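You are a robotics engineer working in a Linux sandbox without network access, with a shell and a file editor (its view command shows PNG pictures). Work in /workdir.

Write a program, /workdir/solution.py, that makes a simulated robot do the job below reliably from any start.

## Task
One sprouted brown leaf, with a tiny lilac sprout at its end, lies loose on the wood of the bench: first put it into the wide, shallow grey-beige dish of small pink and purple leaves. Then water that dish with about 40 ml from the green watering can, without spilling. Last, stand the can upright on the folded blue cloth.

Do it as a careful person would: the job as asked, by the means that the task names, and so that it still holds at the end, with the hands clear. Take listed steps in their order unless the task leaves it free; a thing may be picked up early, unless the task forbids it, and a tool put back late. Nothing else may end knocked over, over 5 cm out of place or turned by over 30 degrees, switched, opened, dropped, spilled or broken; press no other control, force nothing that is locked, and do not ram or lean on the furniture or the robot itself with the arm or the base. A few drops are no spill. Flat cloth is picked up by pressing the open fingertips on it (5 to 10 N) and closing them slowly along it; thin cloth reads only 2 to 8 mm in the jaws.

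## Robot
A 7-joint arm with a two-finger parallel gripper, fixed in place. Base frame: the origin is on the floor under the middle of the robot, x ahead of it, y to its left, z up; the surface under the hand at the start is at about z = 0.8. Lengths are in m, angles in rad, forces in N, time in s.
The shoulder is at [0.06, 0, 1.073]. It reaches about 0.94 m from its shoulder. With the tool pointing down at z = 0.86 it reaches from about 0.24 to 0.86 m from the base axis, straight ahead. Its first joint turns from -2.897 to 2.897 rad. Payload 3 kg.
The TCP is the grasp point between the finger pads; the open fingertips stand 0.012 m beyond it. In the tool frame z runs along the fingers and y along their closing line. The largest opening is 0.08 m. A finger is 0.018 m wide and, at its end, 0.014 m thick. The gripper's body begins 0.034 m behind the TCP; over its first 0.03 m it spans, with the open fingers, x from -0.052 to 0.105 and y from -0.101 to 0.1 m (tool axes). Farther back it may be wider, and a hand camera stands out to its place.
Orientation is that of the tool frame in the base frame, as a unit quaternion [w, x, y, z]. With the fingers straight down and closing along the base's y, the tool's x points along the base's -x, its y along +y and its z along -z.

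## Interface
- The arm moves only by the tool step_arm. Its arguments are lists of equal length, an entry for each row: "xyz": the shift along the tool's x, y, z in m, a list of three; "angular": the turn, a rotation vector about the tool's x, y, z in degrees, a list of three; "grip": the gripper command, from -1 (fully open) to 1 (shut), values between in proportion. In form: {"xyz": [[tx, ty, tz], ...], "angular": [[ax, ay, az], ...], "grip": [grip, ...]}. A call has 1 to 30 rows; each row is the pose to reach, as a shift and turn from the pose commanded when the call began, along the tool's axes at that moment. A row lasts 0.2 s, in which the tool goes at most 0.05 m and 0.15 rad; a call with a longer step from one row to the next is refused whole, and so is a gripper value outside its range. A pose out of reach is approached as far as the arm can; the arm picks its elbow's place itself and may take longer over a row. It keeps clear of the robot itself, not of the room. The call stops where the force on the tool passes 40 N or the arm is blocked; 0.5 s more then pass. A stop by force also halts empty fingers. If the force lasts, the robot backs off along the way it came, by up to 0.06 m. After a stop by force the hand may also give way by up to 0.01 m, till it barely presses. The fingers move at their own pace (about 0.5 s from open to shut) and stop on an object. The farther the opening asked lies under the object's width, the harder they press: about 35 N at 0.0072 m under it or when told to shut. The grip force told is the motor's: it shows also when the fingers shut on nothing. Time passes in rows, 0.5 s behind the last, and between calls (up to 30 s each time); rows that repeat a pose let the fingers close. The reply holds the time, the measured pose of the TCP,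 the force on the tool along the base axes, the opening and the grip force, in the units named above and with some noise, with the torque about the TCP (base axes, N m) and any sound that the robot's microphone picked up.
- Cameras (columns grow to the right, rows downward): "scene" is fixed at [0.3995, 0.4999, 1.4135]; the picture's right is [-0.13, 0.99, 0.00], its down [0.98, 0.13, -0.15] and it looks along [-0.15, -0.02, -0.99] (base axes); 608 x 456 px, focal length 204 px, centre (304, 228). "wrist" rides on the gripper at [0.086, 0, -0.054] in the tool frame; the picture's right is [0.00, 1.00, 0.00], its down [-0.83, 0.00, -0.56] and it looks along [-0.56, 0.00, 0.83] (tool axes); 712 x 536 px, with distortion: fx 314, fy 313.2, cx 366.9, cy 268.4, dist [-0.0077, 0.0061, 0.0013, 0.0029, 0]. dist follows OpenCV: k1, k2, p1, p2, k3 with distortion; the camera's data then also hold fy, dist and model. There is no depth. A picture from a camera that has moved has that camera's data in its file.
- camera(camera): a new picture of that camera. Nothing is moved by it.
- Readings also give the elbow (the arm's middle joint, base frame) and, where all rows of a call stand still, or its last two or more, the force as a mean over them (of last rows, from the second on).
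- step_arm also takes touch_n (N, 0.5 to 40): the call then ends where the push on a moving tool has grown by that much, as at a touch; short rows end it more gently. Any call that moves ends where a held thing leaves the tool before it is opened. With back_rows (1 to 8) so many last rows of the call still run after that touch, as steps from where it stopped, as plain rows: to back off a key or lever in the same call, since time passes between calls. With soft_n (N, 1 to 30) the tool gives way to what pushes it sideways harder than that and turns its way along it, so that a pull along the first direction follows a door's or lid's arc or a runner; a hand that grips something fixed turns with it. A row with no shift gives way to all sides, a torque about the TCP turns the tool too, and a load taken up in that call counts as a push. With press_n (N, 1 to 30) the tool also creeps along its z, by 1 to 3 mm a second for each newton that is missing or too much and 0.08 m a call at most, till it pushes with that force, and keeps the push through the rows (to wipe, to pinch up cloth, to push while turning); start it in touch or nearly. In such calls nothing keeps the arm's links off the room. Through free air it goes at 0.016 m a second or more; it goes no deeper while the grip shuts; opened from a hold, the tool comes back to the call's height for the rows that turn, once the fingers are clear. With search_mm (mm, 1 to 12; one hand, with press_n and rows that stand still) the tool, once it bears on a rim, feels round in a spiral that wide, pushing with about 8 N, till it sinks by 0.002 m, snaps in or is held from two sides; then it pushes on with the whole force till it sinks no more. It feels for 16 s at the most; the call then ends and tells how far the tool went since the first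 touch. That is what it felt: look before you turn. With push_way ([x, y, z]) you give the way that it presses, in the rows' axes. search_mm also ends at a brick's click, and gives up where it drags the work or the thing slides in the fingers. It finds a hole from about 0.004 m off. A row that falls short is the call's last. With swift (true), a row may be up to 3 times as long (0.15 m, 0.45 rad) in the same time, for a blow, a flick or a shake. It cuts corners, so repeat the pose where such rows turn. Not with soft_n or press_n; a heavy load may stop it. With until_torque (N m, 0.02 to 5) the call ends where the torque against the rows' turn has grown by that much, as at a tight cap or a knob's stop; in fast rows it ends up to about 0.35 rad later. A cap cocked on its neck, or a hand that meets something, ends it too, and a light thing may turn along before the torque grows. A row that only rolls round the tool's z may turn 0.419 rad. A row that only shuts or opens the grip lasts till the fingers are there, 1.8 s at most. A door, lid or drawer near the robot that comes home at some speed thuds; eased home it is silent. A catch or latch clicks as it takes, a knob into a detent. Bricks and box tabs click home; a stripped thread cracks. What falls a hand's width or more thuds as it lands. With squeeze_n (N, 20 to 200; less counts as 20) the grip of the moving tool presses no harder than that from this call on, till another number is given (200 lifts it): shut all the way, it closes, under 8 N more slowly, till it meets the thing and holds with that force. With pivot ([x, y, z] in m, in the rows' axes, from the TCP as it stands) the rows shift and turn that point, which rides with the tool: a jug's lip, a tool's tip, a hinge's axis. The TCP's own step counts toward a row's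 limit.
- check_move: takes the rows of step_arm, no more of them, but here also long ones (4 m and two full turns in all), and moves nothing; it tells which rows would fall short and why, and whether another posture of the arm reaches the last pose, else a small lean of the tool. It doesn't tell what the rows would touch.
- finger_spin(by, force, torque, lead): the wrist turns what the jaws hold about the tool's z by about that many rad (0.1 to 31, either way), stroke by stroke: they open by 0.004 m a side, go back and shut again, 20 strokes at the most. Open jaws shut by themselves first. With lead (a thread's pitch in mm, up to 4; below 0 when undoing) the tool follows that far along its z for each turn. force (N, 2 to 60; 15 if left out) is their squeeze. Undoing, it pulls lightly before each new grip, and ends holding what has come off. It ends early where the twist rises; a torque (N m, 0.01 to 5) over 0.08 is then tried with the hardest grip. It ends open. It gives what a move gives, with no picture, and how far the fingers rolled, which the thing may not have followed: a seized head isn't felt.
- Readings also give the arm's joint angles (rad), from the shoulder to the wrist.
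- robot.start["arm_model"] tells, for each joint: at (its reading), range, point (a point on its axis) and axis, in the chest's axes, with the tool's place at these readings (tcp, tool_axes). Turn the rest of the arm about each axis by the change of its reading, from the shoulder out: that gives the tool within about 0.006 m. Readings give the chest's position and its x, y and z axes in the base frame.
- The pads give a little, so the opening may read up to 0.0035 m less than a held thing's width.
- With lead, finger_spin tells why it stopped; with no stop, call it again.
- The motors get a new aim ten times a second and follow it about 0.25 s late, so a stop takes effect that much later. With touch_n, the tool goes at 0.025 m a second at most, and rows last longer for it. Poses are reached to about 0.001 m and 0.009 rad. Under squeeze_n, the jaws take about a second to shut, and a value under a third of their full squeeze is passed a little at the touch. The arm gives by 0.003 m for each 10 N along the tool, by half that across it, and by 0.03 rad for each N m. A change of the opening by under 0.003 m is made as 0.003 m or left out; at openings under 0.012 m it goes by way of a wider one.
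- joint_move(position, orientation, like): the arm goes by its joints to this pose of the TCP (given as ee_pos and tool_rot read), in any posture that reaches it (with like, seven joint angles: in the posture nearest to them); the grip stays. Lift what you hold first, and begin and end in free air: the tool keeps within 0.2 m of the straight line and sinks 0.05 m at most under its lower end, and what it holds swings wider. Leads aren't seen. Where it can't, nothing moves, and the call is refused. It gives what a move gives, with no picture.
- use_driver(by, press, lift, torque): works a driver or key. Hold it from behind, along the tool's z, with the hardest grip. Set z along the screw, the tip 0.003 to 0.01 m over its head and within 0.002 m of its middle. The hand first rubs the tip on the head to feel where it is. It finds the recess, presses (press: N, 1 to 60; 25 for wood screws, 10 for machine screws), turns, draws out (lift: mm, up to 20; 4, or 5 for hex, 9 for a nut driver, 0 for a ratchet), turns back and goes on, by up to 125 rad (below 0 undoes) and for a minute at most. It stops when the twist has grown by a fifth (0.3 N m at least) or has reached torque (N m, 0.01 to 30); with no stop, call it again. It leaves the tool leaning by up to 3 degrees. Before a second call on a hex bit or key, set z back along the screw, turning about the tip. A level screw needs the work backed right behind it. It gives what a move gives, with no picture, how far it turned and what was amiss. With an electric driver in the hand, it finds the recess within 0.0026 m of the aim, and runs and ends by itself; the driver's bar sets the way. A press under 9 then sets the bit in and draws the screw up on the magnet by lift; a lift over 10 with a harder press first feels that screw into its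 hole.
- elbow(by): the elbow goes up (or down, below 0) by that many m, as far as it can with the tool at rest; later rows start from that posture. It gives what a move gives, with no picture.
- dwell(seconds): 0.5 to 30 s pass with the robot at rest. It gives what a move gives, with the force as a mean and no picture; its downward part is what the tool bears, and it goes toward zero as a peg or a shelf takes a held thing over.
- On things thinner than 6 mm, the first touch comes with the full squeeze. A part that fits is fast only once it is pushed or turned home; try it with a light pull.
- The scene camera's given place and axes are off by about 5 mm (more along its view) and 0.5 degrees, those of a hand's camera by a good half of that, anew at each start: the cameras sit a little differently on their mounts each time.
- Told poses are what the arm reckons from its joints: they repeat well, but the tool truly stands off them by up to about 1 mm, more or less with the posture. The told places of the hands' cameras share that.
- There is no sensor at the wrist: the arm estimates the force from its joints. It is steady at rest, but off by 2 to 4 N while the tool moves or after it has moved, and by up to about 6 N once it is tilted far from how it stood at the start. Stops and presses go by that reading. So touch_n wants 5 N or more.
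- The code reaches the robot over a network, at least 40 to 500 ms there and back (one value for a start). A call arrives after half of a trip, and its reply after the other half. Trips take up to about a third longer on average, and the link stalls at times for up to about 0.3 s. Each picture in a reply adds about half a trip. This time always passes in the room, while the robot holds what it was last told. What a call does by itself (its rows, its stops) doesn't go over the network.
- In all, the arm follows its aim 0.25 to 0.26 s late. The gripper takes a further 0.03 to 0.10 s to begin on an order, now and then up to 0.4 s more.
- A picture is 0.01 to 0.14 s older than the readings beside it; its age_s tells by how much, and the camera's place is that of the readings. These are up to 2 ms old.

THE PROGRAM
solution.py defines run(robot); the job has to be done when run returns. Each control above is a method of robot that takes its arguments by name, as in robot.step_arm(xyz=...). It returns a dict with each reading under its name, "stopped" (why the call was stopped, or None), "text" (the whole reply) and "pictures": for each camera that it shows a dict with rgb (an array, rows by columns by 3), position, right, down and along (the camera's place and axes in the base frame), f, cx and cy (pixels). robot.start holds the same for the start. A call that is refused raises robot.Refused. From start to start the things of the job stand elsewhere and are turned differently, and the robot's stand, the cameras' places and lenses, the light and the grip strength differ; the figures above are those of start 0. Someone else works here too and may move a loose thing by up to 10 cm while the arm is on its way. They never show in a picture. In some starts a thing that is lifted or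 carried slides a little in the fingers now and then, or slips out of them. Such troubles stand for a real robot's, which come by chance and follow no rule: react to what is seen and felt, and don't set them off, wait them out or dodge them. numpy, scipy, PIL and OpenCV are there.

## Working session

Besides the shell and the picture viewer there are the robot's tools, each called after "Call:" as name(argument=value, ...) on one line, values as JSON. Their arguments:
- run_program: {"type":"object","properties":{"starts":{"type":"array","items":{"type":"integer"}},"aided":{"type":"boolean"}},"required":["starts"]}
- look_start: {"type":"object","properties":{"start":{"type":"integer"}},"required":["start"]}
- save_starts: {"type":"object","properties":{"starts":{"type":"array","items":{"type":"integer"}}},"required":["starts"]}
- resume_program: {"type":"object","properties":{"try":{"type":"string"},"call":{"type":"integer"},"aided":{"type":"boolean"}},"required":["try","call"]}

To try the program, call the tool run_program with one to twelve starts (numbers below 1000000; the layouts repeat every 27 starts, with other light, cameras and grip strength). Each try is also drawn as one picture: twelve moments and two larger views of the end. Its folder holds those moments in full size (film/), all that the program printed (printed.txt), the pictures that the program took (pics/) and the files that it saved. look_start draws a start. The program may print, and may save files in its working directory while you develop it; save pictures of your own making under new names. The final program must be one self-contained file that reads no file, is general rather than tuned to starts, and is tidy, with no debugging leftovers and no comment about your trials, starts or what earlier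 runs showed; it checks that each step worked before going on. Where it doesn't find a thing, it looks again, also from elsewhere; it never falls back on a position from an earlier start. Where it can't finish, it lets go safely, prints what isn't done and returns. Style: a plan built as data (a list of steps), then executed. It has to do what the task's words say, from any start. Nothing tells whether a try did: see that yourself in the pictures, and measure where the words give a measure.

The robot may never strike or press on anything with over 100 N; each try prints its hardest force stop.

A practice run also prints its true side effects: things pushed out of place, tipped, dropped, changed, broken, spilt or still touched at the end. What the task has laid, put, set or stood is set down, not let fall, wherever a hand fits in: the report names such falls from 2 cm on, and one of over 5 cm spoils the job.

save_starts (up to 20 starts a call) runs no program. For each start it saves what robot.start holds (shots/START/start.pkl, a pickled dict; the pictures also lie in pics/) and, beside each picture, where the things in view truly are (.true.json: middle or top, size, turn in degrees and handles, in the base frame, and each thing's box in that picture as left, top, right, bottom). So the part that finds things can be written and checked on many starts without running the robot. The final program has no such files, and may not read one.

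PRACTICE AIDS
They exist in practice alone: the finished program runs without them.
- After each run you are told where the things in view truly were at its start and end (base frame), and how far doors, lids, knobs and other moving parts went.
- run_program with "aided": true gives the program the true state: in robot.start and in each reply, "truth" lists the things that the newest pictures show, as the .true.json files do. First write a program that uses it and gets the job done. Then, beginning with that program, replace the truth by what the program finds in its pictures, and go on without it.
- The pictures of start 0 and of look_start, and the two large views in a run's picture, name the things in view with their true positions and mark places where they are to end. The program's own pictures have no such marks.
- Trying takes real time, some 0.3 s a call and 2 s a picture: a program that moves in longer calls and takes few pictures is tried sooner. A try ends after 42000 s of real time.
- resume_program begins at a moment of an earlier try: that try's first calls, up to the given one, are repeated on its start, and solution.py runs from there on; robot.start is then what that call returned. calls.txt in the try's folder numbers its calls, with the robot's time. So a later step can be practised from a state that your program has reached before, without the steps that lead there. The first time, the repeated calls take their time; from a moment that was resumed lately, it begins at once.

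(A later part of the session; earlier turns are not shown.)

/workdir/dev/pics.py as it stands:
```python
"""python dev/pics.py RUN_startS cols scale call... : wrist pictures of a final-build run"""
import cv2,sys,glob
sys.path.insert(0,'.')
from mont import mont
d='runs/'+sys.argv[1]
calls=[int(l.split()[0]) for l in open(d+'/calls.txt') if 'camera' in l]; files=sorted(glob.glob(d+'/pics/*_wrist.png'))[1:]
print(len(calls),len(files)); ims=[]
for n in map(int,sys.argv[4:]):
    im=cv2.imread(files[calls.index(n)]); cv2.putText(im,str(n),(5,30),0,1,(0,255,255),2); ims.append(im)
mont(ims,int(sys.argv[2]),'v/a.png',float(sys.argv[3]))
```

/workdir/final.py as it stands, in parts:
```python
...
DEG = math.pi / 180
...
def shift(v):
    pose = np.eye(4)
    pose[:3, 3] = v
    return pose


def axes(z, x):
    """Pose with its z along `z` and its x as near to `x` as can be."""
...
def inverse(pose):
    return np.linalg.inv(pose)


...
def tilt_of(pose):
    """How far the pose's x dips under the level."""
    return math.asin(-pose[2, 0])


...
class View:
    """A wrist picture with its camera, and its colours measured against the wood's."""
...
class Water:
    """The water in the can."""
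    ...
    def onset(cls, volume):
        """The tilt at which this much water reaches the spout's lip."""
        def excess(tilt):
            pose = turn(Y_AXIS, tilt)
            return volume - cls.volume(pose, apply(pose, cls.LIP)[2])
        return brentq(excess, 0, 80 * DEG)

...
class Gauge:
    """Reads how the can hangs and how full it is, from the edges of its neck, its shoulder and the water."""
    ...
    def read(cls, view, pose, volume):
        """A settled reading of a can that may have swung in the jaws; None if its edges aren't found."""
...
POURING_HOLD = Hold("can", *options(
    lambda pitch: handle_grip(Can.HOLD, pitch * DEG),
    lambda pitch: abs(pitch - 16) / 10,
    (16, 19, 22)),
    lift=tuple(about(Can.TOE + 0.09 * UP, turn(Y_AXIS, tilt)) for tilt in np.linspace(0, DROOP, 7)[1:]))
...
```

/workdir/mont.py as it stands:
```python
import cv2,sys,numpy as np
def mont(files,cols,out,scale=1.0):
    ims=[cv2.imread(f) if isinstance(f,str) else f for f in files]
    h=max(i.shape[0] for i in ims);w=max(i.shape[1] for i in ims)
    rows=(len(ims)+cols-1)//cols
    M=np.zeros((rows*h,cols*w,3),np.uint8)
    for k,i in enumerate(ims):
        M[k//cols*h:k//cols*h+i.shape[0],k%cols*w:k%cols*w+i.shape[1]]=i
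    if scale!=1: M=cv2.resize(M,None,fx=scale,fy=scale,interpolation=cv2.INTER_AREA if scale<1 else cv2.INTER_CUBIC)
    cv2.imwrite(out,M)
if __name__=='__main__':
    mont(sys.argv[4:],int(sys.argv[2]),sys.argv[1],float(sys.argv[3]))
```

```bash
cd /workdir && cat > dev/regauge.py <<'EOF'
"""python dev/regauge.py RUN_startS first_call last_call : gauge readings from the pictures of a final-build run"""
import sys,glob,json,cv2,numpy as np,math
sys.path.insert(0,'.')
from final import *
d='runs/'+sys.argv[1]; a,b=int(sys.argv[2]),int(sys.argv[3])
calls=[int(l.split()[0]) for l in open(d+'/calls.txt') if 'camera' in l]; files=sorted(glob.glob(d+'/pics/*_wrist.png'))[1:]
mount=shift([0.086,0,-0.054])@axes(np.array([-0.56,0,0.83]),np.array([0,1.,0]))
hang=None; vol=280
for c,f in zip(calls,files):
    if not a<=c<=b: continue
    p=json.load(open(f[:-4]+'.json')); p['rgb']=cv2.imread(f)[...,::-1]
    cam=shift(p['position'])@axes(np.array(p['along']),np.array(p['right']))
    tool=cam@inverse(mount); v=View(p,tool,0.016)
    r=None
    for h in ([hang] if hang is not None else [])+[inverse(g) for g in POURING_HOLD.grips[:6]]:
        r=Gauge.read(v,tool@h,vol)
        if r is not None: break
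    if r is None: print(c,'-'); continue
    hang=inverse(tool)@r.pose; vol=r.volume or vol
    print(c,'tilt %.1f pitch %.1f vol %s onset %.1f'%(tilt_of(r.pose)/DEG,math.atan2(hang[2,0],-hang[2,2])/DEG,None if r.volume is None else round(r.volume,1),Water.onset(vol)/DEG))
EOF
python dev/regauge.py 049_start121501 43 176
```

```text
43 tilt 21.5 pitch 15.6 vol 259.8 onset 36.0
46 tilt 22.0 pitch 15.5 vol 274.7 onset 35.6
47 tilt 22.1 pitch 15.5 vol 275.4 onset 35.6
49 tilt 22.9 pitch 16.5 vol 279.5 onset 35.4
52 tilt 23.5 pitch 16.8 vol 272.7 onset 35.6
55 tilt 28.7 pitch 17.0 vol 272.0 onset 35.6
58 tilt 32.9 pitch 16.8 vol 276.2 onset 35.5
60 tilt 32.9 pitch 16.8 vol 274.4 onset 35.6
62 tilt 32.9 pitch 16.8 vol 276.3 onset 35.5
64 tilt 33.0 pitch 17.0 vol 272.5 onset 35.6
66 tilt 33.0 pitch 16.9 vol 272.5 onset 35.6
67 tilt 33.1 pitch 17.1 vol 268.9 onset 35.7
69 tilt 32.8 pitch 16.7 vol 276.7 onset 35.5
72 tilt 33.7 pitch 17.0 vol 274.4 onset 35.6
74 tilt 33.7 pitch 17.0 vol 271.5 onset 35.7
76 tilt 33.5 pitch 16.8 vol 280.8 onset 35.4
79 tilt 34.5 pitch 16.9 vol 270.3 onset 35.7
81 tilt 34.4 pitch 16.8 vol 278.0 onset 35.5
83 tilt 34.5 pitch 16.9 vol 273.5 onset 35.6
86 tilt 35.2 pitch 16.9 vol 268.2 onset 35.8
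88 tilt 35.1 pitch 16.8 vol 275.7 onset 35.5
90 tilt 35.3 pitch 17.0 vol 268.5 onset 35.7
93 tilt 35.9 pitch 16.8 vol 262.3 onset 35.9
95 tilt 36.0 pitch 16.9 vol 254.6 onset 36.1
97 tilt 36.1 pitch 16.9 vol 253.5 onset 36.2
99 tilt 36.0 pitch 16.8 vol 252.5 onset 36.2
101 tilt 36.0 pitch 16.9 vol 254.1 onset 36.1
104 tilt 36.4 pitch 16.9 vol 244.5 onset 36.4
106 tilt 36.3 pitch 16.9 vol 237.0 onset 36.6
109 tilt 32.7 pitch 16.9 vol 238.6 onset 36.6
111 tilt 32.8 pitch 17.0 vol 239.0 onset 36.6
113 tilt 32.8 pitch 16.9 vol 237.1 onset 36.6
115 tilt 32.8 pitch 17.0 vol 238.5 onset 36.6
116 tilt 32.8 pitch 17.0 vol 239.4 onset 36.6
119 tilt 34.3 pitch 16.9 vol 238.5 onset 36.6
121 tilt 34.4 pitch 17.0 vol 238.8 onset 36.6
123 tilt 34.2 pitch 16.8 vol 239.0 onset 36.6
126 tilt 34.7 pitch 16.9 vol 236.8 onset 36.6
128 tilt 34.6 pitch 16.8 vol 237.3 onset 36.6
130 tilt 34.7 pitch 16.9 vol 237.8 onset 36.6
133 tilt 34.6 pitch 16.8 vol 237.2 onset 36.6
135 tilt 34.7 pitch 16.9 vol 237.6 onset 36.6
137 tilt 34.7 pitch 16.9 vol 238.0 onset 36.6
140 tilt 34.6 pitch 16.8 vol 237.9 onset 36.6
142 tilt 34.5 pitch 16.8 vol 237.4 onset 36.6
144 tilt 34.6 pitch 16.8 vol 237.8 onset 36.6
147 tilt 30.0 pitch 11.7 vol 242.2 onset 36.5
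149 tilt 29.8 pitch 11.6 vol 245.2 onset 36.4
151 tilt 29.8 pitch 11.6 vol 242.4 onset 36.5
154 tilt 32.4 pitch 9.5 vol 238.7 onset 36.6
156 tilt 32.4 pitch 9.5 vol 236.8 onset 36.6
158 tilt 32.3 pitch 9.4 vol 235.0 onset 36.7
161 tilt 31.5 pitch 6.4 vol 247.1 onset 36.3
163 tilt 31.7 pitch 6.6 vol 236.6 onset 36.6
165 tilt 31.6 pitch 6.5 vol 246.4 onset 36.4
166 tilt 31.5 pitch 6.4 vol 243.5 onset 36.4
169 tilt 20.9 pitch 4.9 vol 254.4 onset 36.1
170 tilt 21.2 pitch 5.2 vol 247.5 onset 36.3
173 tilt 22.0 pitch 5.1 vol 249.1 onset 36.3
176 tilt -0.2 pitch 4.8 vol 233.2 onset 36.7
```

```bash
cd /workdir && sed -n 207,283p solution.py; sed -n 955,1000p solution.py; python dev/regauge.py 049_start135011 30 150 | awk '{printf "%s:%s/%s/%s  ",$1,$3,$5,$7} END{print ""}'; cut -d' ' -f1,4 runs/049_start135011/calls.txt | grep step_arm | cut -d' ' -f1 | tr '\n' ' '
```

```text
class Arm:
    """Moves the tool along poses given in the base frame."""

    OPENING = 0.08

    def __init__(self, robot):
        self.robot = robot
        self.model = Kinematics(robot.start)
        self.reading = robot.start
        self.grip = 1 - 2 * min(self.width / self.OPENING, 1)

    @property
    def pose(self):
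        w, x, y, z = self.reading["tool_rot"]
        pose = shift(self.reading["ee_pos"])
        pose[:3, :3] = Rotation.from_quat([x, y, z, w]).as_matrix()
        return pose

    @property
    def joints(self):
        return np.array(self.reading["joint angles"])

    @property
    def width(self):
        return self.reading["gripper_width"]

    @property
    def squeeze(self):
        return self.reading["gripper_force"]

    @property
    def hindrance(self):
        """Why the last move fell short."""
        return self.reading["stopped"] or ("out of reach" if "out of reach" in self.reading["text"] else "held up")

    def send(self, poses, **options):
        """One call of step_arm. Tells whether it ran to its end."""
        steps = inverse(self.pose) @ np.array(poses)
        self.reading = self.robot.step_arm(xyz=steps[:, :3, 3].tolist(),
                                           angular=np.degrees(rotvec(steps)).tolist(),
                                           grip=[self.grip] * len(poses), **options)
        distance, angle = gap(poses[-1], self.pose)
        return not self.reading["stopped"] and distance < 0.008 and angle < 0.04

    def follow(self, path, speed=0.2, spin=0.6, **options):
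        """Goes through the poses, easing in and out. Tells whether it got to the last."""
        path = [self.pose] + list(path)
        rows = [max(d / speed, a / spin) / 0.2 + 1e-6 for d, a in map(gap, path, path[1:])]
        marks = np.r_[0, np.cumsum(rows)]
        calls = math.ceil(marks[-1] / 24)
        share = marks[-1] / calls
        count = math.ceil(share) + (4 if share > 2 else 1)
        pace = np.minimum(np.minimum(np.arange(count) + 1, count - np.arange(count)) / 4, 1)
        for call in range(calls):
            places = np.interp(share * (call + np.cumsum(pace) / pace.sum()), marks, np.arange(len(path)))
            legs = np.minimum(places.astype(int), len(path) - 2)
            if not self.send([blend(path[k], path[k + 1], s - k) for k, s in zip(legs, places)], **options):
                return False
        return True

    def jaws(self, width, rows=3, **options):
        self.grip = float(np.clip(1 - 2 * width / self.OPENING, -1, 1))
        self.send([self.pose] * rows, **options)

    def raise_elbow(self):
        if abs(self.joints[2]) > 0.5:
            self.reading = self.robot.elbow(by=0.3)

    def rest(self, seconds):
        self.reading = self.robot.dwell(seconds=seconds)

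    def view(self):
        return View(self.robot.camera(camera="wrist")["pictures"]["wrist"], self.pose, self.width)


# --------------------------------------------------------------------- pictures


CARRYING_HOLD = Hold("can", *options(
    lambda pitch, lean, yaw: handle_grip(Can.BALANCE, pitch * DEG, lean * DEG, yaw),
    lambda pitch, lean, yaw: abs(pitch) / 50 + abs(lean) / 6,
    range(-50, 51, 10), range(-30, 31, 5), (0, math.pi)))


class Job:
    def __init__(self, robot):
        self.arm = Arm(robot)
        self.room = Room(self.arm)
        self.places = self.room.places
        self.held = None           # the name of the thing in the jaws
        self.grip = None           # the tool's pose in the frame of the held can
        self.hang = None           # the can's pose in the tool's frame, where the gauge can see it
        self.volume = 300.0        # millilitres in the can: a guess till the gauge has read it
        self.full = None           # millilitres in the can before the pouring
        self.poured = 0.0
        self.stood = False         # whether the can was set down where it is, and didn't slip there
        self.dish_before = None    # a view of the dish without the leaf
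        self.losses = Counter()    # how often each thing has left the jaws

    # Moving and looking

    def move(self, path, slack=0.0, **pace):
        """Follows a path to within a slack of its end. It goes on where a soft thing only stirs in the jaws."""
        for again in range(5):
            arrived = self.arm.follow(path, **pace) or gap(self.arm.pose, path[-1])[0] < slack
            why = self.arm.hindrance
            self.check_hold()
            if arrived:
                return
            if "left the tool" not in why and (again or why != "out of reach"):
                break
            path = path[np.argmin([sum(gap(self.arm.pose, pose)) for pose in path]):]
        raise Trouble(f"the arm stopped short ({why})")

    def travel(self, goal):
        pace = dict(speed=0.15, spin=0.5) if self.held else {}
        self.move(self.room.route(goal, self.grip), **pace)
        self.arm.raise_elbow()

    def view(self):
        """A picture of the bench, with what the hand holds left out."""
        view = self.arm.view()
        if self.held == "can":
31:21.4/15.1/300.9  34:22.4/15.7/302.9  35:22.5/15.8/298.8  38:20.7/14.6/298.6  40:20.9/14.8/299.6  41:21.0/14.9/295.4  43:21.5/14.6/297.4  46:22.1/14.8/294.5  49:27.3/15.0/294.0  52:31.9/14.7/300.1  54:32.0/14.8/299.0  56:31.9/14.7/301.9  58:31.9/14.7/301.1  60:32.0/14.8/297.7  61:31.9/14.7/298.8  63:32.0/14.8/298.2  65:31.9/14.7/300.3  68:33.0/14.8/300.8  70:33.0/14.7/301.6  72:33.1/14.8/298.4  74:32.9/14.7/300.5  77:33.9/14.9/295.6  79:33.6/14.7/301.6  81:33.8/14.8/293.6  83:33.7/14.7/297.9  85:33.5/14.5/302.3  88:34.5/14.8/292.1  90:34.4/14.7/288.1  92:34.4/14.7/283.7  94:34.3/14.6/284.7  96:34.3/14.6/284.1  99:35.0/14.7/279.9  101:35.0/14.6/274.4  103:35.0/14.6/269.2  105:35.0/14.7/266.9  107:34.9/14.5/267.2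  109:34.9/14.6/265.7  111:34.9/14.5/266.3  114:35.0/14.7/266.6  116:34.9/14.5/266.8  118:34.9/14.6/266.7  121:35.2/14.6/263.7  123:35.1/14.5/261.4  126:31.2/14.5/262.9  128:31.2/14.5/264.4  130:31.2/14.5/264.2  132:31.1/14.4/264.3  133:31.1/14.4/264.2  136:33.8/14.4/262.7  139:30.0/14.4/263.7  141:30.0/14.4/264.7  143:29.9/14.4/265.3  145:30.0/14.5/264.7  146:29.9/14.4/264.7  149:22.3/14.4/266.4  150:22.1/14.3/264.5  
1 3 5 7 9 10 12 13 15 16 17 18 19 21 24 27 28 29 30 32 33 36 37 39 42 44 47 50 66 75 86 97 112 119 124 134 137 147 148 151 153 155 156 158 160 162 
```

```bash
cd /workdir && for s in 140416 132309 129607 124203; do echo $s; python dev/regauge.py 049_start$s 30 175 | awk '$2!="-"{printf "%s:%s/%s/%s  ",$1,$3,$5,$7} END{print ""}'; cut -d' ' -f1,4 runs/049_start$s/calls.txt | grep step_arm | cut -d' ' -f1 | tr '\n' ' '; echo; done
```

```text
140416
31:20.9/14.7/258.1  35:22.1/14.9/250.8  36:22.0/14.7/253.6  39:21.4/14.4/263.2  42:21.9/14.7/254.1  45:27.0/15.0/248.6  48:32.0/15.2/243.6  51:33.9/15.0/243.5  53:34.0/15.1/243.6  55:34.0/15.2/243.8  57:33.8/15.0/242.4  59:33.9/15.0/243.3  60:33.9/15.0/242.6  63:34.5/14.9/244.7  65:34.7/15.0/242.6  67:34.5/14.9/244.9  70:35.0/14.8/242.7  72:34.9/14.7/241.7  74:34.9/14.7/242.1  77:35.7/14.7/241.8  79:35.6/14.6/242.3  81:35.5/14.6/241.2  84:36.3/14.5/236.2  86:36.3/14.5/228.2  88:36.3/14.5/224.6  90:36.2/14.4/225.4  92:36.1/14.3/223.9  95:36.5/14.2/217.9  97:36.5/14.2/215.4  99:36.4/14.1/215.1  101:36.5/14.2/216.0  104:36.4/14.1/215.0  106:36.3/14.0/214.5  108:36.3/14.0/213.6  110:36.2/13.9/214.2  113:36.4/13.6/214.2  115:36.4/13.6/214.7  117:36.4/13.6/213.6  120:36.5/13.5/214.7  122:36.4/13.4/213.4  124:36.6/13.6/213.1  126:36.2/13.2/213.7  129:36.3/13.3/212.5  131:36.2/13.1/213.6  133:36.2/13.1/213.2  136:36.6/13.1/212.6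  138:36.7/13.2/211.9  140:36.7/13.2/212.6  143:36.7/13.2/212.6  145:36.9/13.3/212.2  147:36.6/13.1/213.0  150:36.9/13.3/212.3  152:36.7/13.2/211.6  154:36.6/13.1/213.1  157:37.2/13.2/203.8  160:33.4/13.1/201.2  162:33.3/13.1/200.2  164:33.4/13.2/200.8  166:33.4/13.2/199.9  167:33.4/13.2/200.5  170:21.6/12.9/208.5  171:21.5/12.8/210.9  174:21.7/12.8/211.3  
1 3 5 7 9 11 12 14 15 17 18 19 20 21 23 25 27 28 29 30 32 33 37 40 43 46 49 61 68 75 82 93 102 111 118 127 134 141 148 155 158 168 169 172 173 175 176 178 180 182 
132309
37:-0.8/15.4/None  42:20.8/14.5/284.6  45:22.0/14.4/280.6  46:22.0/14.4/287.0  48:21.8/14.2/288.0  51:21.9/14.4/282.6  54:26.8/14.4/284.2  57:32.2/14.5/283.7  59:32.2/14.5/283.6  61:32.2/14.5/282.0  63:32.1/14.4/283.0  65:32.1/14.5/282.0  66:32.1/14.4/281.7  69:33.2/14.4/283.9  71:33.1/14.3/284.8  73:33.1/14.3/284.8  76:33.9/14.3/283.9  78:33.8/14.3/283.9  80:33.8/14.3/284.1  83:34.5/14.2/284.2  85:34.5/14.2/284.2  87:34.5/14.2/282.7  89:34.5/14.2/282.5  91:34.5/14.2/283.1  94:35.1/14.1/277.2  96:35.1/14.1/271.0  98:35.1/14.1/266.6  100:35.1/14.1/264.1  102:35.0/14.0/265.5  105:35.5/13.9/260.9  107:35.4/13.9/255.9  109:35.4/13.8/254.2  111:35.4/13.8/253.7  113:35.3/13.8/253.6  116:35.6/13.7/250.9  118:35.5/13.7/250.5  120:35.5/13.6/250.2  123:35.4/13.6/250.6  125:35.4/13.6/250.3  127:35.4/13.5/249.7  130:35.6/13.4/246.2  132:35.6/13.4/245.5  135:31.5/13.3/245.1  137:31.4/13.3/243.3  139:31.4/13.3/243.0  141:31.4/13.3/242.6  142:31.4/13.3/243.0  145:21.4/13.0/244.1  146:21.5/13.0/246.4  149:22.0/13.0/246.3  152:0.2/13.0/235.4  154:-0.4/12.4/232.5  156:-1.3/11.5/None  
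1 3 5 7 8 10 11 13 14 15 16 17 19 21 23 25 26 27 28 29 30 32 34 36 38 39 40 41 43 44 47 49 52 55 67 74 81 92 103 114 121 128 133 143 144 147 148 150 151 153 155 157 
129607
38:0.4/16.2/None  43:21.6/15.6/278.9  46:21.9/15.5/285.0  47:21.8/15.4/280.9  49:22.0/15.3/276.1  52:22.1/15.4/276.7  55:26.9/15.6/278.3  58:31.9/15.6/278.4  61:33.1/15.6/281.1  63:33.1/15.6/279.4  65:33.1/15.5/279.6  67:33.2/15.7/274.6  69:33.2/15.6/275.2  70:33.2/15.6/273.8  73:33.7/15.6/276.5  75:33.7/15.6/276.7  77:33.7/15.6/276.0  80:34.8/15.6/276.6  82:34.8/15.6/276.4  84:34.8/15.6/276.9  87:35.3/15.6/272.0  89:35.4/15.6/267.6  91:35.5/15.7/265.9  93:35.4/15.7/265.3  95:35.5/15.7/265.6  98:36.0/15.7/259.8  100:36.0/15.7/253.3  102:35.9/15.6/248.6  104:35.9/15.6/247.7  106:35.9/15.6/247.7  109:35.9/15.6/247.4  111:35.9/15.6/247.3  113:35.9/15.6/247.2  116:36.6/15.7/240.2  119:32.5/15.6/235.3  121:32.4/15.5/235.6  123:32.3/15.4/235.0  125:32.3/15.3/235.3  126:32.3/15.4/235.1  129:21.4/15.1/236.7  130:21.3/15.1/238.4  133:22.3/15.5/236.8  136:-0.2/15.3/234.7  138:-0.2/15.2/232.3  140:-0.8/14.6/None  
1 3 5 7 8 10 11 13 14 15 16 17 19 22 24 26 27 28 29 30 31 33 35 37 39 40 41 42 44 45 48 50 53 56 59 71 78 85 96 107 114 117 127 128 131 132 134 135 137 139 141 
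124203
30:22.5/15.2/317.5  31:22.4/15.0/310.7  33:21.1/14.1/311.8  36:21.3/14.6/301.9  39:26.2/14.7/303.7  42:31.3/14.8/305.2  45:32.1/14.7/307.3  47:32.1/14.7/303.4  49:32.1/14.7/305.7  51:32.1/14.7/306.8  53:32.1/14.6/307.3  54:32.1/14.7/303.9  56:32.1/14.7/306.7  59:32.9/14.6/306.3  61:33.1/14.7/305.4  63:33.0/14.7/307.7  66:33.7/14.7/303.8  68:33.6/14.7/306.0  70:33.5/14.6/307.9  73:34.3/14.6/302.9  75:34.3/14.6/303.3  77:34.2/14.5/303.0  80:34.9/14.5/297.0  82:34.9/14.5/288.6  84:34.9/14.5/282.0  86:34.9/14.5/281.6  88:34.8/14.4/281.1  91:35.1/14.5/278.6  93:35.1/14.5/278.8  95:35.1/14.5/276.9  97:35.0/14.4/279.3  100:35.6/14.5/270.7  102:35.7/14.6/263.6  105:31.6/14.5/262.5  107:31.5/14.4/262.4  109:31.6/14.5/261.7  111:31.5/14.5/261.2  112:31.6/14.5/260.3  115:21.7/14.3/266.9  116:21.6/14.2/260.4  119:21.8/14.0/264.9  122:-0.1/14.1/253.8  124:-0.3/13.9/253.7  126:-0.6/13.6/None  
1 3 5 7 8 10 11 13 14 15 16 17 19 21 23 24 25 26 28 29 32 34 37 40 43 57 64 71 78 89 98 103 113 114 117 118 120 121 123 125 127 /workdir/final.py:712: RuntimeWarning: invalid value encountered in divide
  self.normals /= np.linalg.norm(self.normals, axis=1, keepdims=True)
```

```bash
cd /workdir; python dev/pics.py 049_start148523 4 0.45 110 113 116 118 && cp v/a.png v/b.png && python dev/pics.py 049_start126905 4 0.45 24 30 32 34 && python -c "
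import cv2,numpy as np
a,b=cv2.imread('v/b.png'),cv2.imread('v/a.png');cv2.imwrite('v/c.png',np.vstack([a,b]))"; python -c "
print([s%27 for s in [162000,164702,167404,170106,172808,175510,178212,180913,183615,186319,189022,191724]])"
```

```text
58 58
50 50
[0, 2, 4, 6, 8, 10, 12, 13, 15, 19, 22, 24]
```

View /workdir/v/c.png

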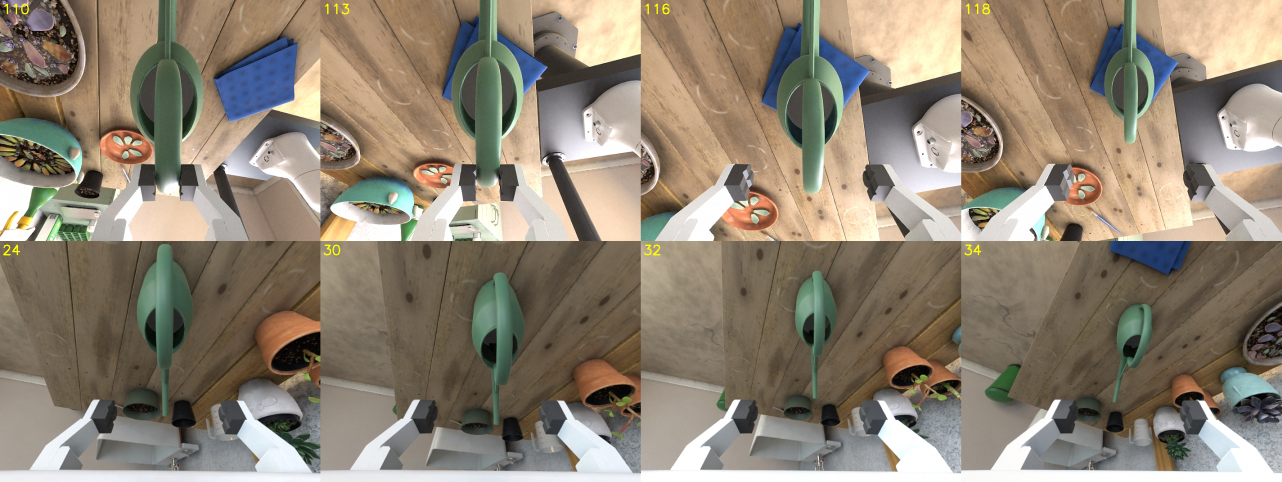

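Call:
run_program(starts=[162000,164702,167404,170106,172808,175510,178212,180913,183615,186319,189022,191724])

```text
start 162000: the program ran to its end; ended at 572 s after 354 calls; force stops 0; side effects: none; picture: runs/050_start162000/film.png
truly, at the start (base frame, m): sprouted brown leaf middle [0.327, 0.531, 0.809], turned -132.0 degrees; leaf dish middle [0.294, 0.825, 0.819], turned 0.0 degrees; watering can middle [0.625, 0.67, 0.894], turned -3.0 degrees; folded cleaning cloth middle [0.159, 0.361, 0.81], turned -155.0 degrees; callused leaf middle [0.039, 0.567, 0.809], turned 0.0 degrees; callused leaf middle [-0.011, 0.566, 0.809], turned 0.0 degrees; callused leaf middle [0.047, 0.596, 0.81], turned 0.0 degrees; wide clay saucer middle [0.01, 0.595, 0.811], turned 0.0 degrees; callused leaf middle [-0.03, 0.596, 0.81], turned 0.0 degrees; callused leaf middle [0.034, 0.624, 0.808], turned 0.0 degrees
truly, at the end (base frame, m): sprouted brown leaf middle [0.278, 0.785, 0.836], turned -166.0 degrees; leaf dish middle [0.294, 0.825, 0.819], turned 0.0 degrees; watering can middle [0.201, 0.361, 0.914], turned 175.0 degrees; folded cleaning cloth middle [0.159, 0.361, 0.81], turned -155.0 degrees
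Trouble: the can isn't in the fingers.
Trouble: the dish hasn't got its water.
Trouble: the can isn't in the fingers.
Trouble: the dish hasn't got its water.
Poured 42 ml.
Done.

start 164702: the program ran to its end; ended at 212 s after 146 calls; force stops 0; side effects: none; picture: runs/050_start164702/film.png
truly, at the start (base frame, m): sprouted brown leaf middle [0.307, 0.548, 0.809], turned 21.0 degrees; leaf dish middle [0.294, 0.825, 0.819], turned 0.0 degrees; watering can middle [0.537, 0.535, 0.894], turned 15.0 degrees; folded cleaning cloth middle [0.571, 0.309, 0.81], turned -2.0 degrees; bare green leaf middle [0.315, 0.738, 0.821], turned 0.0 degrees; callused leaf middle [0.039, 0.567, 0.809], turned 0.0 degrees; sprouted pink leaf middle [0.246, 0.754, 0.824], turned 0.0 degrees; sprouted shrivelled leaf middle [0.277, 0.758, 0.823], turned 0.0 degrees; callused leaf middle [0.047, 0.596, 0.81], turned 0.0 degrees; sprouted purple leaf middle [0.318, 0.776, 0.823], turned 0.0 degrees; bare shrivelled leaf middle [0.363, 0.765, 0.82], turned 3.0 degrees; callused leaf middle [0.034, 0.624, 0.808], turned 0.0 degrees; wide clay saucer middle [0.01, 0.595, 0.811], turned 0.0 degrees; bare green leaf middle [0.227, 0.794, 0.821], turned 0.0 degrees; callused leaf middle [-0.011, 0.566, 0.809], turned 0.0 degrees; sprouted pink leaf middle [0.264, 0.798, 0.824], turned 0.0 degrees
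truly, at the end (base frame, m): sprouted brown leaf middle [0.28, 0.8, 0.834], turned 21.0 degrees; leaf dish middle [0.294, 0.825, 0.819], turned 0.0 degrees; watering can middle [0.605, 0.335, 0.914], turned -153.0 degrees; folded cleaning cloth middle [0.571, 0.309, 0.81], turned -2.0 degrees
Poured 37 ml.
Done.

start 167404: the program ran to its end; ended at 286 s after 183 calls; force stops 0; side effects: none; picture: runs/050_start167404/film.png
truly, at the start (base frame, m): sprouted brown leaf middle [0.279, 0.514, 0.809], turned -139.0 degrees; leaf dish middle [0.244, 0.825, 0.819], turned 0.0 degrees; watering can middle [0.566, 0.546, 0.894], turned -78.0 degrees; folded cleaning cloth middle [0.335, 0.36, 0.81], turned -2.0 degrees; callused leaf middle [-0.061, 0.566, 0.809], turned 0.0 degrees; callused leaf middle [-0.011, 0.567, 0.809], turned 0.0 degrees; callused leaf middle [-0.003, 0.596, 0.81], turned 0.0 degrees; wide clay saucer middle [-0.04, 0.595, 0.811], turned 0.0 degrees; callused leaf middle [-0.08, 0.596, 0.81], turned 0.0 degrees; callused leaf middle [-0.016, 0.624, 0.808], turned 0.0 degrees; bare long green leaf middle [-0.07, 0.759, 0.873], turned 0.0 degrees; leaf brush middle [-0.26, 0.57, 0.805], turned 20.0 degrees; sprouted yellowed leaf middle [-0.049, 0.768, 0.874], turned 0.0 degrees; sprouted long green leaf middle [-0.026, 0.772, 0.874], turned 0.0 degrees; sprouted long green leaf middle [-0.088, 0.768, 0.875], turned 0.0 degrees; sprouted shrivelled leaf middle [-0.108, 0.776, 0.873], turned 1.0 degrees
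truly, at the end (base frame, m): sprouted brown leaf middle [0.242, 0.838, 0.83], turned -141.0 degrees; leaf dish middle [0.244, 0.825, 0.819], turned 0.0 degrees; watering can middle [0.373, 0.367, 0.914], turned 178.0 degrees; folded cleaning cloth middle [0.335, 0.36, 0.81], turned -2.0 degrees
Trouble: the can isn't in the fingers.
Trouble: the dish hasn't got its water.
Trouble: the can isn't in the fingers.
Trouble: the dish hasn't got its water.
Poured 39 ml.
Done.

start 170106: the program ran to its end; ended at 253 s after 145 calls; force stops 0; side effects: none; picture: runs/050_start170106/film.png
truly, at the start (base frame, m): sprouted brown leaf middle [0.242, 0.544, 0.809], turned 75.0 degrees; leaf dish middle [0.244, 0.825, 0.819], turned 0.0 degrees; watering can middle [0.606, 0.521, 0.894], turned -63.0 degrees; folded cleaning cloth middle [0.233, 0.342, 0.81], turned -33.0 degrees; callused leaf middle [-0.011, 0.567, 0.809], turned 0.0 degrees; callused leaf middle [-0.061, 0.566, 0.809], turned 0.0 degrees; callused leaf middle [-0.003, 0.596, 0.81], turned 0.0 degrees; wide clay saucer middle [-0.04, 0.595, 0.811], turned 0.0 degrees; callused leaf middle [-0.08, 0.596, 0.81], turned 0.0 degrees; callused leaf middle [-0.016, 0.624, 0.808], turned 0.0 degrees; sprouted long green leaf middle [-0.026, 0.772, 0.874], turned 0.0 degrees; bare long green leaf middle [-0.002, 0.785, 0.873], turned 0.0 degrees
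truly, at the end (base frame, m): sprouted brown leaf middle [0.236, 0.794, 0.832], turned 17.0 degrees; leaf dish middle [0.244, 0.825, 0.819], turned 0.0 degrees; watering can middle [0.275, 0.336, 0.914], turned 166.0 degrees; folded cleaning cloth middle [0.233, 0.342, 0.81], turned -33.0 degrees
Poured 45 ml.
Done.

start 172808: the program ran to its end; ended at 222 s after 140 calls; force stops 0; side effects: none; picture: runs/050_start172808/film.png
truly, at the start (base frame, m): sprouted brown leaf middle [0.279, 0.567, 0.809], turned -101.0 degrees; leaf dish middle [0.244, 0.875, 0.819], turned 0.0 degrees; watering can middle [0.714, 0.521, 0.894], turned 131.0 degrees; folded cleaning cloth middle [0.443, 0.474, 0.81], turned 85.0 degrees
truly, at the end (base frame, m): sprouted brown leaf middle [0.229, 0.846, 0.834], turned -144.0 degrees; leaf dish middle [0.244, 0.875, 0.819], turned 0.0 degrees; watering can middle [0.484, 0.489, 0.914], turned -155.0 degrees; folded cleaning cloth middle [0.443, 0.474, 0.81], turned 85.0 degrees
Poured 40 ml.
Done.

start 175510: the program ran to its end; ended at 196 s after 134 calls; force stops 0; side effects: none; picture: runs/050_start175510/film.png
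truly, at the start (base frame, m): sprouted brown leaf middle [0.308, 0.515, 0.809], turned -24.0 degrees; leaf dish middle [0.244, 0.825, 0.819], turned 0.0 degrees; watering can middle [0.508, 0.528, 0.894], turned -21.0 degrees; folded cleaning cloth middle [0.193, 0.317, 0.81], turned 114.0 degrees
truly, at the end (base frame, m): sprouted brown leaf middle [0.236, 0.826, 0.832], turned 26.0 degrees; leaf dish middle [0.244, 0.825, 0.819], turned 0.0 degrees; watering can middle [0.233, 0.298, 0.914], turned 153.0 degrees; folded cleaning cloth middle [0.193, 0.317, 0.81], turned 114.0 degrees
Poured 44 ml.
Done.

start 178212: the program ran to its end; ended at 306 s after 197 calls; force stops 0; side effects: none; picture: runs/050_start178212/film.png
truly, at the start (base frame, m): sprouted brown leaf middle [0.34, 0.529, 0.809], turned 90.0 degrees; leaf dish middle [0.294, 0.825, 0.819], turned 0.0 degrees; watering can middle [0.611, 0.509, 0.894], turned 24.0 degrees; folded cleaning cloth middle [0.214, 0.345, 0.81], turned -19.0 degrees
truly, at the end (base frame, m): sprouted brown leaf middle [0.277, 0.78, 0.835], turned -173.0 degrees; leaf dish middle [0.294, 0.825, 0.819], turned 0.0 degrees; watering can middle [0.25, 0.337, 0.914], turned 160.0 degrees; folded cleaning cloth middle [0.214, 0.345, 0.81], turned -19.0 degrees
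Trouble: the can isn't in the fingers.
Trouble: the dish hasn't got its water.
Trouble: the can isn't in the fingers.
Trouble: the dish hasn't got its water.
Poured 35 ml.
Done.

start 180913: the program ran to its end; ended at 165 s after 122 calls; force stops 0; side effects: none; picture: runs/050_start180913/film.png
truly, at the start (base frame, m): sprouted brown leaf middle [0.327, 0.516, 0.809], turned -143.0 degrees; leaf dish middle [0.294, 0.825, 0.819], turned 0.0 degrees; watering can middle [0.674, 0.529, 0.894], turned 180.0 degrees; folded cleaning cloth middle [0.168, 0.327, 0.81], turned -128.0 degrees
truly, at the end (base frame, m): sprouted brown leaf middle [0.277, 0.784, 0.836], turned -165.0 degrees; leaf dish middle [0.294, 0.825, 0.819], turned 0.0 degrees; watering can middle [0.213, 0.324, 0.914], turned 163.0 degrees; folded cleaning cloth middle [0.168, 0.327, 0.81], turned -128.0 degrees
Poured 38 ml.
Done.

start 183615: the program ran to its end; ended at 272 s after 164 calls; force stops 0; side effects: none; picture: runs/050_start183615/film.png
truly, at the start (base frame, m): sprouted brown leaf middle [0.25, 0.538, 0.809], turned 75.0 degrees; leaf dish middle [0.194, 0.825, 0.819], turned 0.0 degrees; watering can middle [0.424, 0.569, 0.894], turned 85.0 degrees; folded cleaning cloth middle [0.184, 0.339, 0.81], turned -115.0 degrees
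truly, at the end (base frame, m): sprouted brown leaf middle [0.196, 0.808, 0.836], turned -150.0 degrees; leaf dish middle [0.194, 0.825, 0.819], turned 0.0 degrees; watering can middle [0.224, 0.335, 0.914], turned 164.0 degrees; folded cleaning cloth middle [0.184, 0.339, 0.81], turned -115.0 degrees
Trouble: the can doesn't tip with the hand.
Poured 35 ml.
Done.

start 186319: the program ran to its end; ended at 281 s after 179 calls; force stops 0; side effects: none; picture: runs/050_start186319/film.png
truly, at the start (base frame, m): sprouted brown leaf middle [0.289, 0.553, 0.809], turned 40.0 degrees; leaf dish middle [0.244, 0.825, 0.819], turned 0.0 degrees; watering can middle [0.605, 0.61, 0.894], turned 175.0 degrees; folded cleaning cloth middle [0.358, 0.333, 0.81], turned 153.0 degrees; callused leaf middle [-0.011, 0.567, 0.809], turned 0.0 degrees; callused leaf middle [-0.061, 0.566, 0.809], turned 0.0 degrees; callused leaf middle [-0.003, 0.596, 0.81], turned 0.0 degrees; wide clay saucer middle [-0.04, 0.595, 0.811], turned 0.0 degrees; callused leaf middle [-0.08, 0.596, 0.81], turned 0.0 degrees; callused leaf middle [-0.016, 0.624, 0.808], turned 0.0 degrees; leaf brush middle [-0.26, 0.57, 0.805], turned 20.0 degrees
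truly, at the end (base frame, m): sprouted brown leaf middle [0.236, 0.826, 0.833], turned 19.0 degrees; leaf dish middle [0.244, 0.825, 0.819], turned 0.0 degrees; watering can middle [0.386, 0.333, 0.914], turned 172.0 degrees; folded cleaning cloth middle [0.358, 0.333, 0.81], turned 153.0 degrees
Trouble: the can doesn't tip with the hand.
Trouble: the dish hasn't got its water.
Trouble: the can isn't in the fingers.
Trouble: the dish hasn't got its water.
Poured 37 ml.
Done.

start 189022: the program ran to its end; ended at 205 s after 133 calls; force stops 0; side effects: none; picture: runs/050_start189022/film.png
truly, at the start (base frame, m): sprouted brown leaf middle [0.227, 0.574, 0.809], turned 52.0 degrees; leaf dish middle [0.194, 0.875, 0.819], turned 0.0 degrees; watering can middle [0.513, 0.673, 0.894], turned 162.0 degrees; folded cleaning cloth middle [0.452, 0.428, 0.81], turned 123.0 degrees
truly, at the end (base frame, m): sprouted brown leaf middle [0.183, 0.826, 0.835], turned 13.0 degrees; leaf dish middle [0.194, 0.875, 0.819], turned 0.0 degrees; watering can middle [0.484, 0.457, 0.914], turned -147.0 degrees; folded cleaning cloth middle [0.452, 0.428, 0.81], turned 123.0 degrees
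Poured 40 ml.
Done.

start 191724: the program ran to its end; ended at 270 s after 160 calls; force stops 0; side effects: none; picture: runs/050_start191724/film.png
truly, at the start (base frame, m): sprouted brown leaf middle [0.503, -0.305, 0.809], turned -78.0 degrees; leaf dish middle [0.775, -0.294, 0.819], turned -90.0 degrees; watering can middle [0.554, -0.722, 0.894], turned -109.0 degrees; folded cleaning cloth middle [0.266, -0.267, 0.81], turned 155.0 degrees
truly, at the end (base frame, m): sprouted brown leaf middle [0.776, -0.285, 0.832], turned -71.0 degrees; leaf dish middle [0.775, -0.294, 0.819], turned -90.0 degrees; watering can middle [0.234, -0.293, 0.914], turned 35.0 degrees; folded cleaning cloth middle [0.266, -0.267, 0.81], turned 155.0 degrees
Trouble: the can isn't in the fingers.
Trouble: the dish hasn't got its water.
Poured 44 ml.
Done.
```

```bash
cd /workdir; for s in 162000 186319 183615 178212; do (python dev/regauge.py 050_start$s 25 400 2>/dev/null | awk '$2!="-"{printf "%s:%s/%s/%s ",$1,$3,$5,$7} $2=="-"{printf "%s:- ",$1} END{print ""}' > v/g$s.txt) & done; wait; for s in 162000 186319 183615 178212; do echo == $s; cat v/g$s.txt; cut -d' ' -f1,4 runs/050_start$s/calls.txt | grep step_arm | cut -d' ' -f1 | tr '\n' ' '; echo; done
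```

```text
== 162000
25:- 32:- 34:-1.0/49.5/None 36:- 38:0.2/16.0/None 43:22.1/15.9/336.9 47:- 49:- 51:- 53:- 55:-1.2/-1.2/305.2 62:20.6/20.4/None 64:-0.8/-1.0/300.7 66:- 68:1.4/20.3/None 73:22.7/19.4/328.7 77:- 79:- 81:- 83:- 85:-1.0/-11.5/323.7 92:- 94:- 96:- 98:1.2/22.9/None 103:21.4/21.3/333.9 106:22.7/21.8/332.2 107:22.7/21.8/331.3 110:21.1/20.7/336.0 113:20.8/20.7/333.9 116:25.7/20.8/338.2 119:30.7/20.9/336.4 122:31.5/20.8/340.9 124:31.7/21.0/333.9 126:31.6/20.9/337.1 128:31.5/20.8/342.7 130:31.6/20.9/337.9 131:31.6/20.9/337.4 134:32.6/20.9/338.5 136:32.4/20.8/344.7 138:32.4/20.8/342.2 141:33.3/21.0/339.1 143:33.2/20.9/341.0 145:33.2/20.9/337.8 147:33.2/20.9/340.1 150:33.9/20.9/331.7 152:33.9/21.0/324.6 154:33.9/20.9/320.7 156:33.9/20.9/318.3 158:33.9/21.0/317.5 160:33.8/20.9/319.2 163:34.2/20.9/313.1 165:34.2/20.9/308.3 167:34.2/20.9/311.2 169:34.2/20.9/306.1 171:34.2/21.0/305.6 173:34.1/20.9/310.7 176:31.9/18.2/306.7 178:31.8/18.1/308.7 180:31.8/18.2/307.3 183:32.8/18.4/302.6 185:32.8/18.3/304.0 187:32.8/18.3/304.6 190:32.8/18.3/303.8 192:32.7/18.2/305.5 194:32.8/18.3/302.4 196:32.7/18.3/303.6 198:32.8/18.3/304.4 201:33.1/18.3/303.7 203:33.1/18.3/304.3 205:33.2/18.4/303.6 208:33.1/18.3/304.6 210:33.0/18.2/304.2 212:33.0/18.2/304.8 215:33.4/18.3/303.6 217:33.3/18.1/308.4 219:33.4/18.3/305.1 222:33.4/18.2/306.3 224:33.3/18.2/306.7 226:33.4/18.3/301.2 229:29.8/18.1/303.6 231:29.8/18.1/304.3 233:29.7/18.1/302.8 235:29.7/18.1/304.6 236:29.7/18.1/307.5 239:32.6/18.2/305.8 241:32.7/18.3/302.8 243:32.7/18.3/304.5 245:32.6/18.2/305.1 248:32.6/18.1/306.3 250:32.6/18.2/304.5 252:32.7/18.2/305.0 254:32.6/18.1/307.1 257:33.0/18.2/303.4 259:32.9/18.1/309.7 261:33.1/18.2/303.5 264:33.0/18.1/307.0 266:33.0/18.1/304.7 268:33.1/18.2/303.1 270:33.0/18.1/307.3 273:33.4/18.2/305.6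 275:33.3/18.1/307.6 277:33.3/18.1/307.7 280:33.3/18.1/307.9 282:33.4/18.2/305.9 284:33.5/18.3/304.6 286:33.3/18.1/309.1 289:33.7/18.2/306.0 291:33.6/18.1/307.0 293:33.6/18.1/306.8 296:34.0/18.1/307.6 298:33.9/18.1/306.7 300:34.1/18.2/302.2 302:34.0/18.2/304.8 304:33.9/18.1/308.7 307:34.4/18.2/302.3 309:34.4/18.2/302.6 311:34.3/18.2/303.1 314:34.3/18.1/305.2 316:34.4/18.2/303.1 318:34.3/18.2/304.6 321:34.3/18.2/302.2 323:34.3/18.2/304.8 325:34.4/18.2/302.6 328:34.6/18.2/296.7 331:30.7/18.0/294.6 333:30.6/17.9/297.8 335:30.7/18.0/293.8 337:30.7/18.0/295.4 338:30.7/18.0/292.1 341:21.7/17.9/291.3 342:21.8/17.9/292.1 345:22.4/18.1/292.1 348:-0.0/18.0/277.5 350:0.0/18.2/279.7 352:0.4/18.6/None 354:- 
1 3 5 7 8 10 11 13 14 15 16 17 19 21 23 24 26 27 28 29 30 31 33 35 37 39 40 41 42 44 45 46 48 50 52 54 56 57 58 59 60 61 63 65 67 69 70 71 72 74 75 76 78 80 82 84 86 87 88 89 90 91 93 95 97 99 100 101 102 104 105 108 109 111 114 117 120 132 139 148 161 174 181 188 199 206 213 220 227 237 246 255 262 271 278 287 294 305 312 319 326 329 339 340 343 344 346 347 349 351 353 
== 186319
25:-0.3/9.6/271.7 32:-1.0/9.0/275.2 34:0.0/10.0/255.9 36:- 38:0.1/15.9/None 43:21.5/15.7/297.3 46:22.1/15.7/295.2 47:22.2/15.8/292.5 49:22.6/16.0/306.9 52:23.4/17.3/299.2 55:28.5/17.4/300.3 58:20.5/5.2/289.9 59:20.6/5.3/296.8 63:- 65:- 68:- 71:0.4/16.1/None 76:21.9/15.7/294.9 79:22.3/15.6/290.8 80:22.3/15.7/296.4 82:26.8/20.2/307.5 85:27.9/21.3/296.8 88:32.5/21.4/297.6 90:32.4/21.3/300.6 92:32.4/21.3/299.2 94:32.4/21.3/299.1 96:32.4/21.3/297.8 97:32.4/21.3/300.1 100:33.1/21.3/299.2 102:33.1/21.3/297.8 104:33.1/21.3/299.5 107:33.7/21.3/300.5 109:33.7/21.4/299.7 111:33.7/21.4/299.1 113:33.7/21.4/299.6 116:34.6/21.4/300.7 118:34.7/21.4/298.0 120:34.6/21.4/298.5 122:34.6/21.4/299.0 125:35.4/21.5/295.7 127:35.3/21.4/292.5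 129:35.3/21.4/292.9 131:35.3/21.4/291.3 133:35.4/21.5/290.9 135:35.3/21.4/293.7 138:35.9/21.4/287.2 140:35.9/21.4/282.8 142:36.0/21.4/276.4 144:36.0/21.5/272.0 146:35.9/21.4/271.2 148:36.0/21.4/271.3 151:36.5/21.4/267.1 153:36.5/21.4/263.0 156:32.1/21.2/263.5 158:32.2/21.2/262.4 160:32.2/21.2/262.1 162:32.2/21.2/261.6 163:32.2/21.3/261.8 166:24.8/24.1/239.2 167:24.7/24.0/247.9 170:25.5/27.6/260.5 173:-0.3/27.2/None 175:-0.0/27.5/None 177:-1.0/26.6/None 179:- 
1 3 5 7 8 10 11 13 14 15 16 17 19 21 23 24 26 27 28 29 30 31 33 35 37 39 40 41 42 44 45 48 50 53 56 60 61 62 64 66 67 69 70 72 73 74 75 77 78 81 83 86 98 105 114 123 136 149 154 164 165 168 169 171 172 174 176 178 
== 183615
31:- 33:-0.4/-0.8/263.7 35:- 37:1.8/17.5/None 42:18.1/12.0/204.0 44:20.9/9.9/252.7 47:22.2/9.8/256.9 48:22.1/9.8/257.6 52:21.4/9.1/264.1 56:21.4/9.3/254.4 59:26.1/9.2/258.7 62:30.9/8.9/272.7 65:32.8/8.8/275.0 67:32.8/8.8/275.2 69:32.7/8.8/274.7 71:32.8/8.8/274.4 73:32.6/8.7/273.8 74:32.5/8.5/272.2 76:32.5/8.5/272.8 78:32.4/8.4/273.3 81:33.9/8.4/275.4 83:33.9/8.4/274.5 85:33.9/8.4/274.8 88:34.2/8.3/274.2 90:34.2/8.3/273.8 92:34.2/8.4/274.1 95:35.2/8.4/272.7 97:35.2/8.4/272.1 99:35.3/8.4/272.0 102:36.0/8.4/265.1 104:35.9/8.4/258.7 106:36.0/8.4/254.3 108:35.9/8.3/253.6 110:35.9/8.3/253.4 113:36.4/8.4/247.1 115:36.4/8.4/240.2 118:32.1/8.2/239.4 120:32.1/8.2/239.0 122:32.0/8.1/239.0 124:32.1/8.2/239.3 125:32.1/8.2/238.8 128:34.6/8.2/237.8 130:34.6/8.2/238.1 132:34.5/8.1/238.4 135:34.4/8.0/238.7 137:34.5/8.1/238.3 139:34.5/8.1/238.8 142:34.6/7.8/239.4 144:34.7/7.8/239.1 146:34.6/7.7/239.1 147:34.7/7.8/239.2 150:16.3/2.0/235.4 151:16.5/2.2/230.6 154:21.7/2.1/236.5 157:0.1/1.8/219.0 159:-0.4/1.2/218.3 161:0.0/1.7/210.4 164:- 
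1 3 5 7 8 10 11 13 14 15 16 17 19 21 23 25 26 27 28 29 30 32 34 36 38 39 40 41 43 45 46 49 50 53 57 60 63 79 86 93 100 111 116 126 133 140 148 149 152 153 155 156 158 160 162 
== 178212
26:- 31:- 33:- 35:- 37:- 39:- 46:- 48:- 50:- 52:-0.1/18.7/None 58:- 60:- 62:- 64:0.6/22.3/None 69:21.9/21.7/284.4 72:22.9/22.7/277.5 73:22.9/22.7/275.1 77:17.4/18.0/282.3 81:17.2/18.2/279.8 84:22.5/18.5/279.4 87:27.4/18.5/282.7 90:32.3/18.5/281.9 92:32.2/18.5/281.8 94:32.2/18.5/282.3 96:32.1/18.4/281.2 98:32.1/18.4/283.7 99:32.1/18.4/283.3 102:33.5/18.5/281.3 104:33.3/18.3/281.2 106:33.3/18.2/281.9 109:34.1/18.2/282.4 111:34.1/18.2/281.0 113:33.9/18.0/283.8 116:34.5/18.1/284.0 118:34.5/18.0/282.9 120:34.4/17.9/285.4 123:35.3/17.9/280.4 125:35.2/17.8/272.9 127:35.2/17.8/264.5 129:35.2/17.8/265.7 131:35.2/17.8/262.0 133:35.2/17.7/261.4 135:35.1/17.7/260.2 137:35.2/17.7/261.2 140:35.4/17.6/259.4 142:35.3/17.6/259.6 144:35.3/17.6/259.3 147:35.7/17.6/254.7 149:35.6/17.5/251.4 151:35.6/17.5/250.5 153:35.5/17.5/251.6 156:35.9/17.5/246.5 158:35.8/17.4/243.9 161:31.7/17.2/248.4 163:31.7/17.2/246.3 165:31.6/17.1/247.6 167:31.6/17.1/246.7 168:31.5/17.0/249.4 171:34.0/17.1/244.2 174:30.1/16.7/247.1 176:30.0/16.6/247.0 178:30.0/16.6/245.8 180:29.8/16.5/247.1 181:29.8/16.5/248.2 184:21.7/16.2/251.4 185:21.6/16.2/253.2 188:22.3/16.5/245.2 191:-0.7/15.6/230.8 193:-0.5/15.9/231.6 195:-0.9/15.4/None 197:- 
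1 3 5 7 9 10 12 13 15 16 17 18 19 21 23 25 27 28 29 30 32 34 36 38 40 41 42 43 44 45 47 49 51 53 54 55 56 57 59 61 63 65 66 67 68 70 71 74 75 78 82 85 88 100 107 114 121 138 145 154 159 169 172 182 183 186 187 189 190 192 194 196 
```

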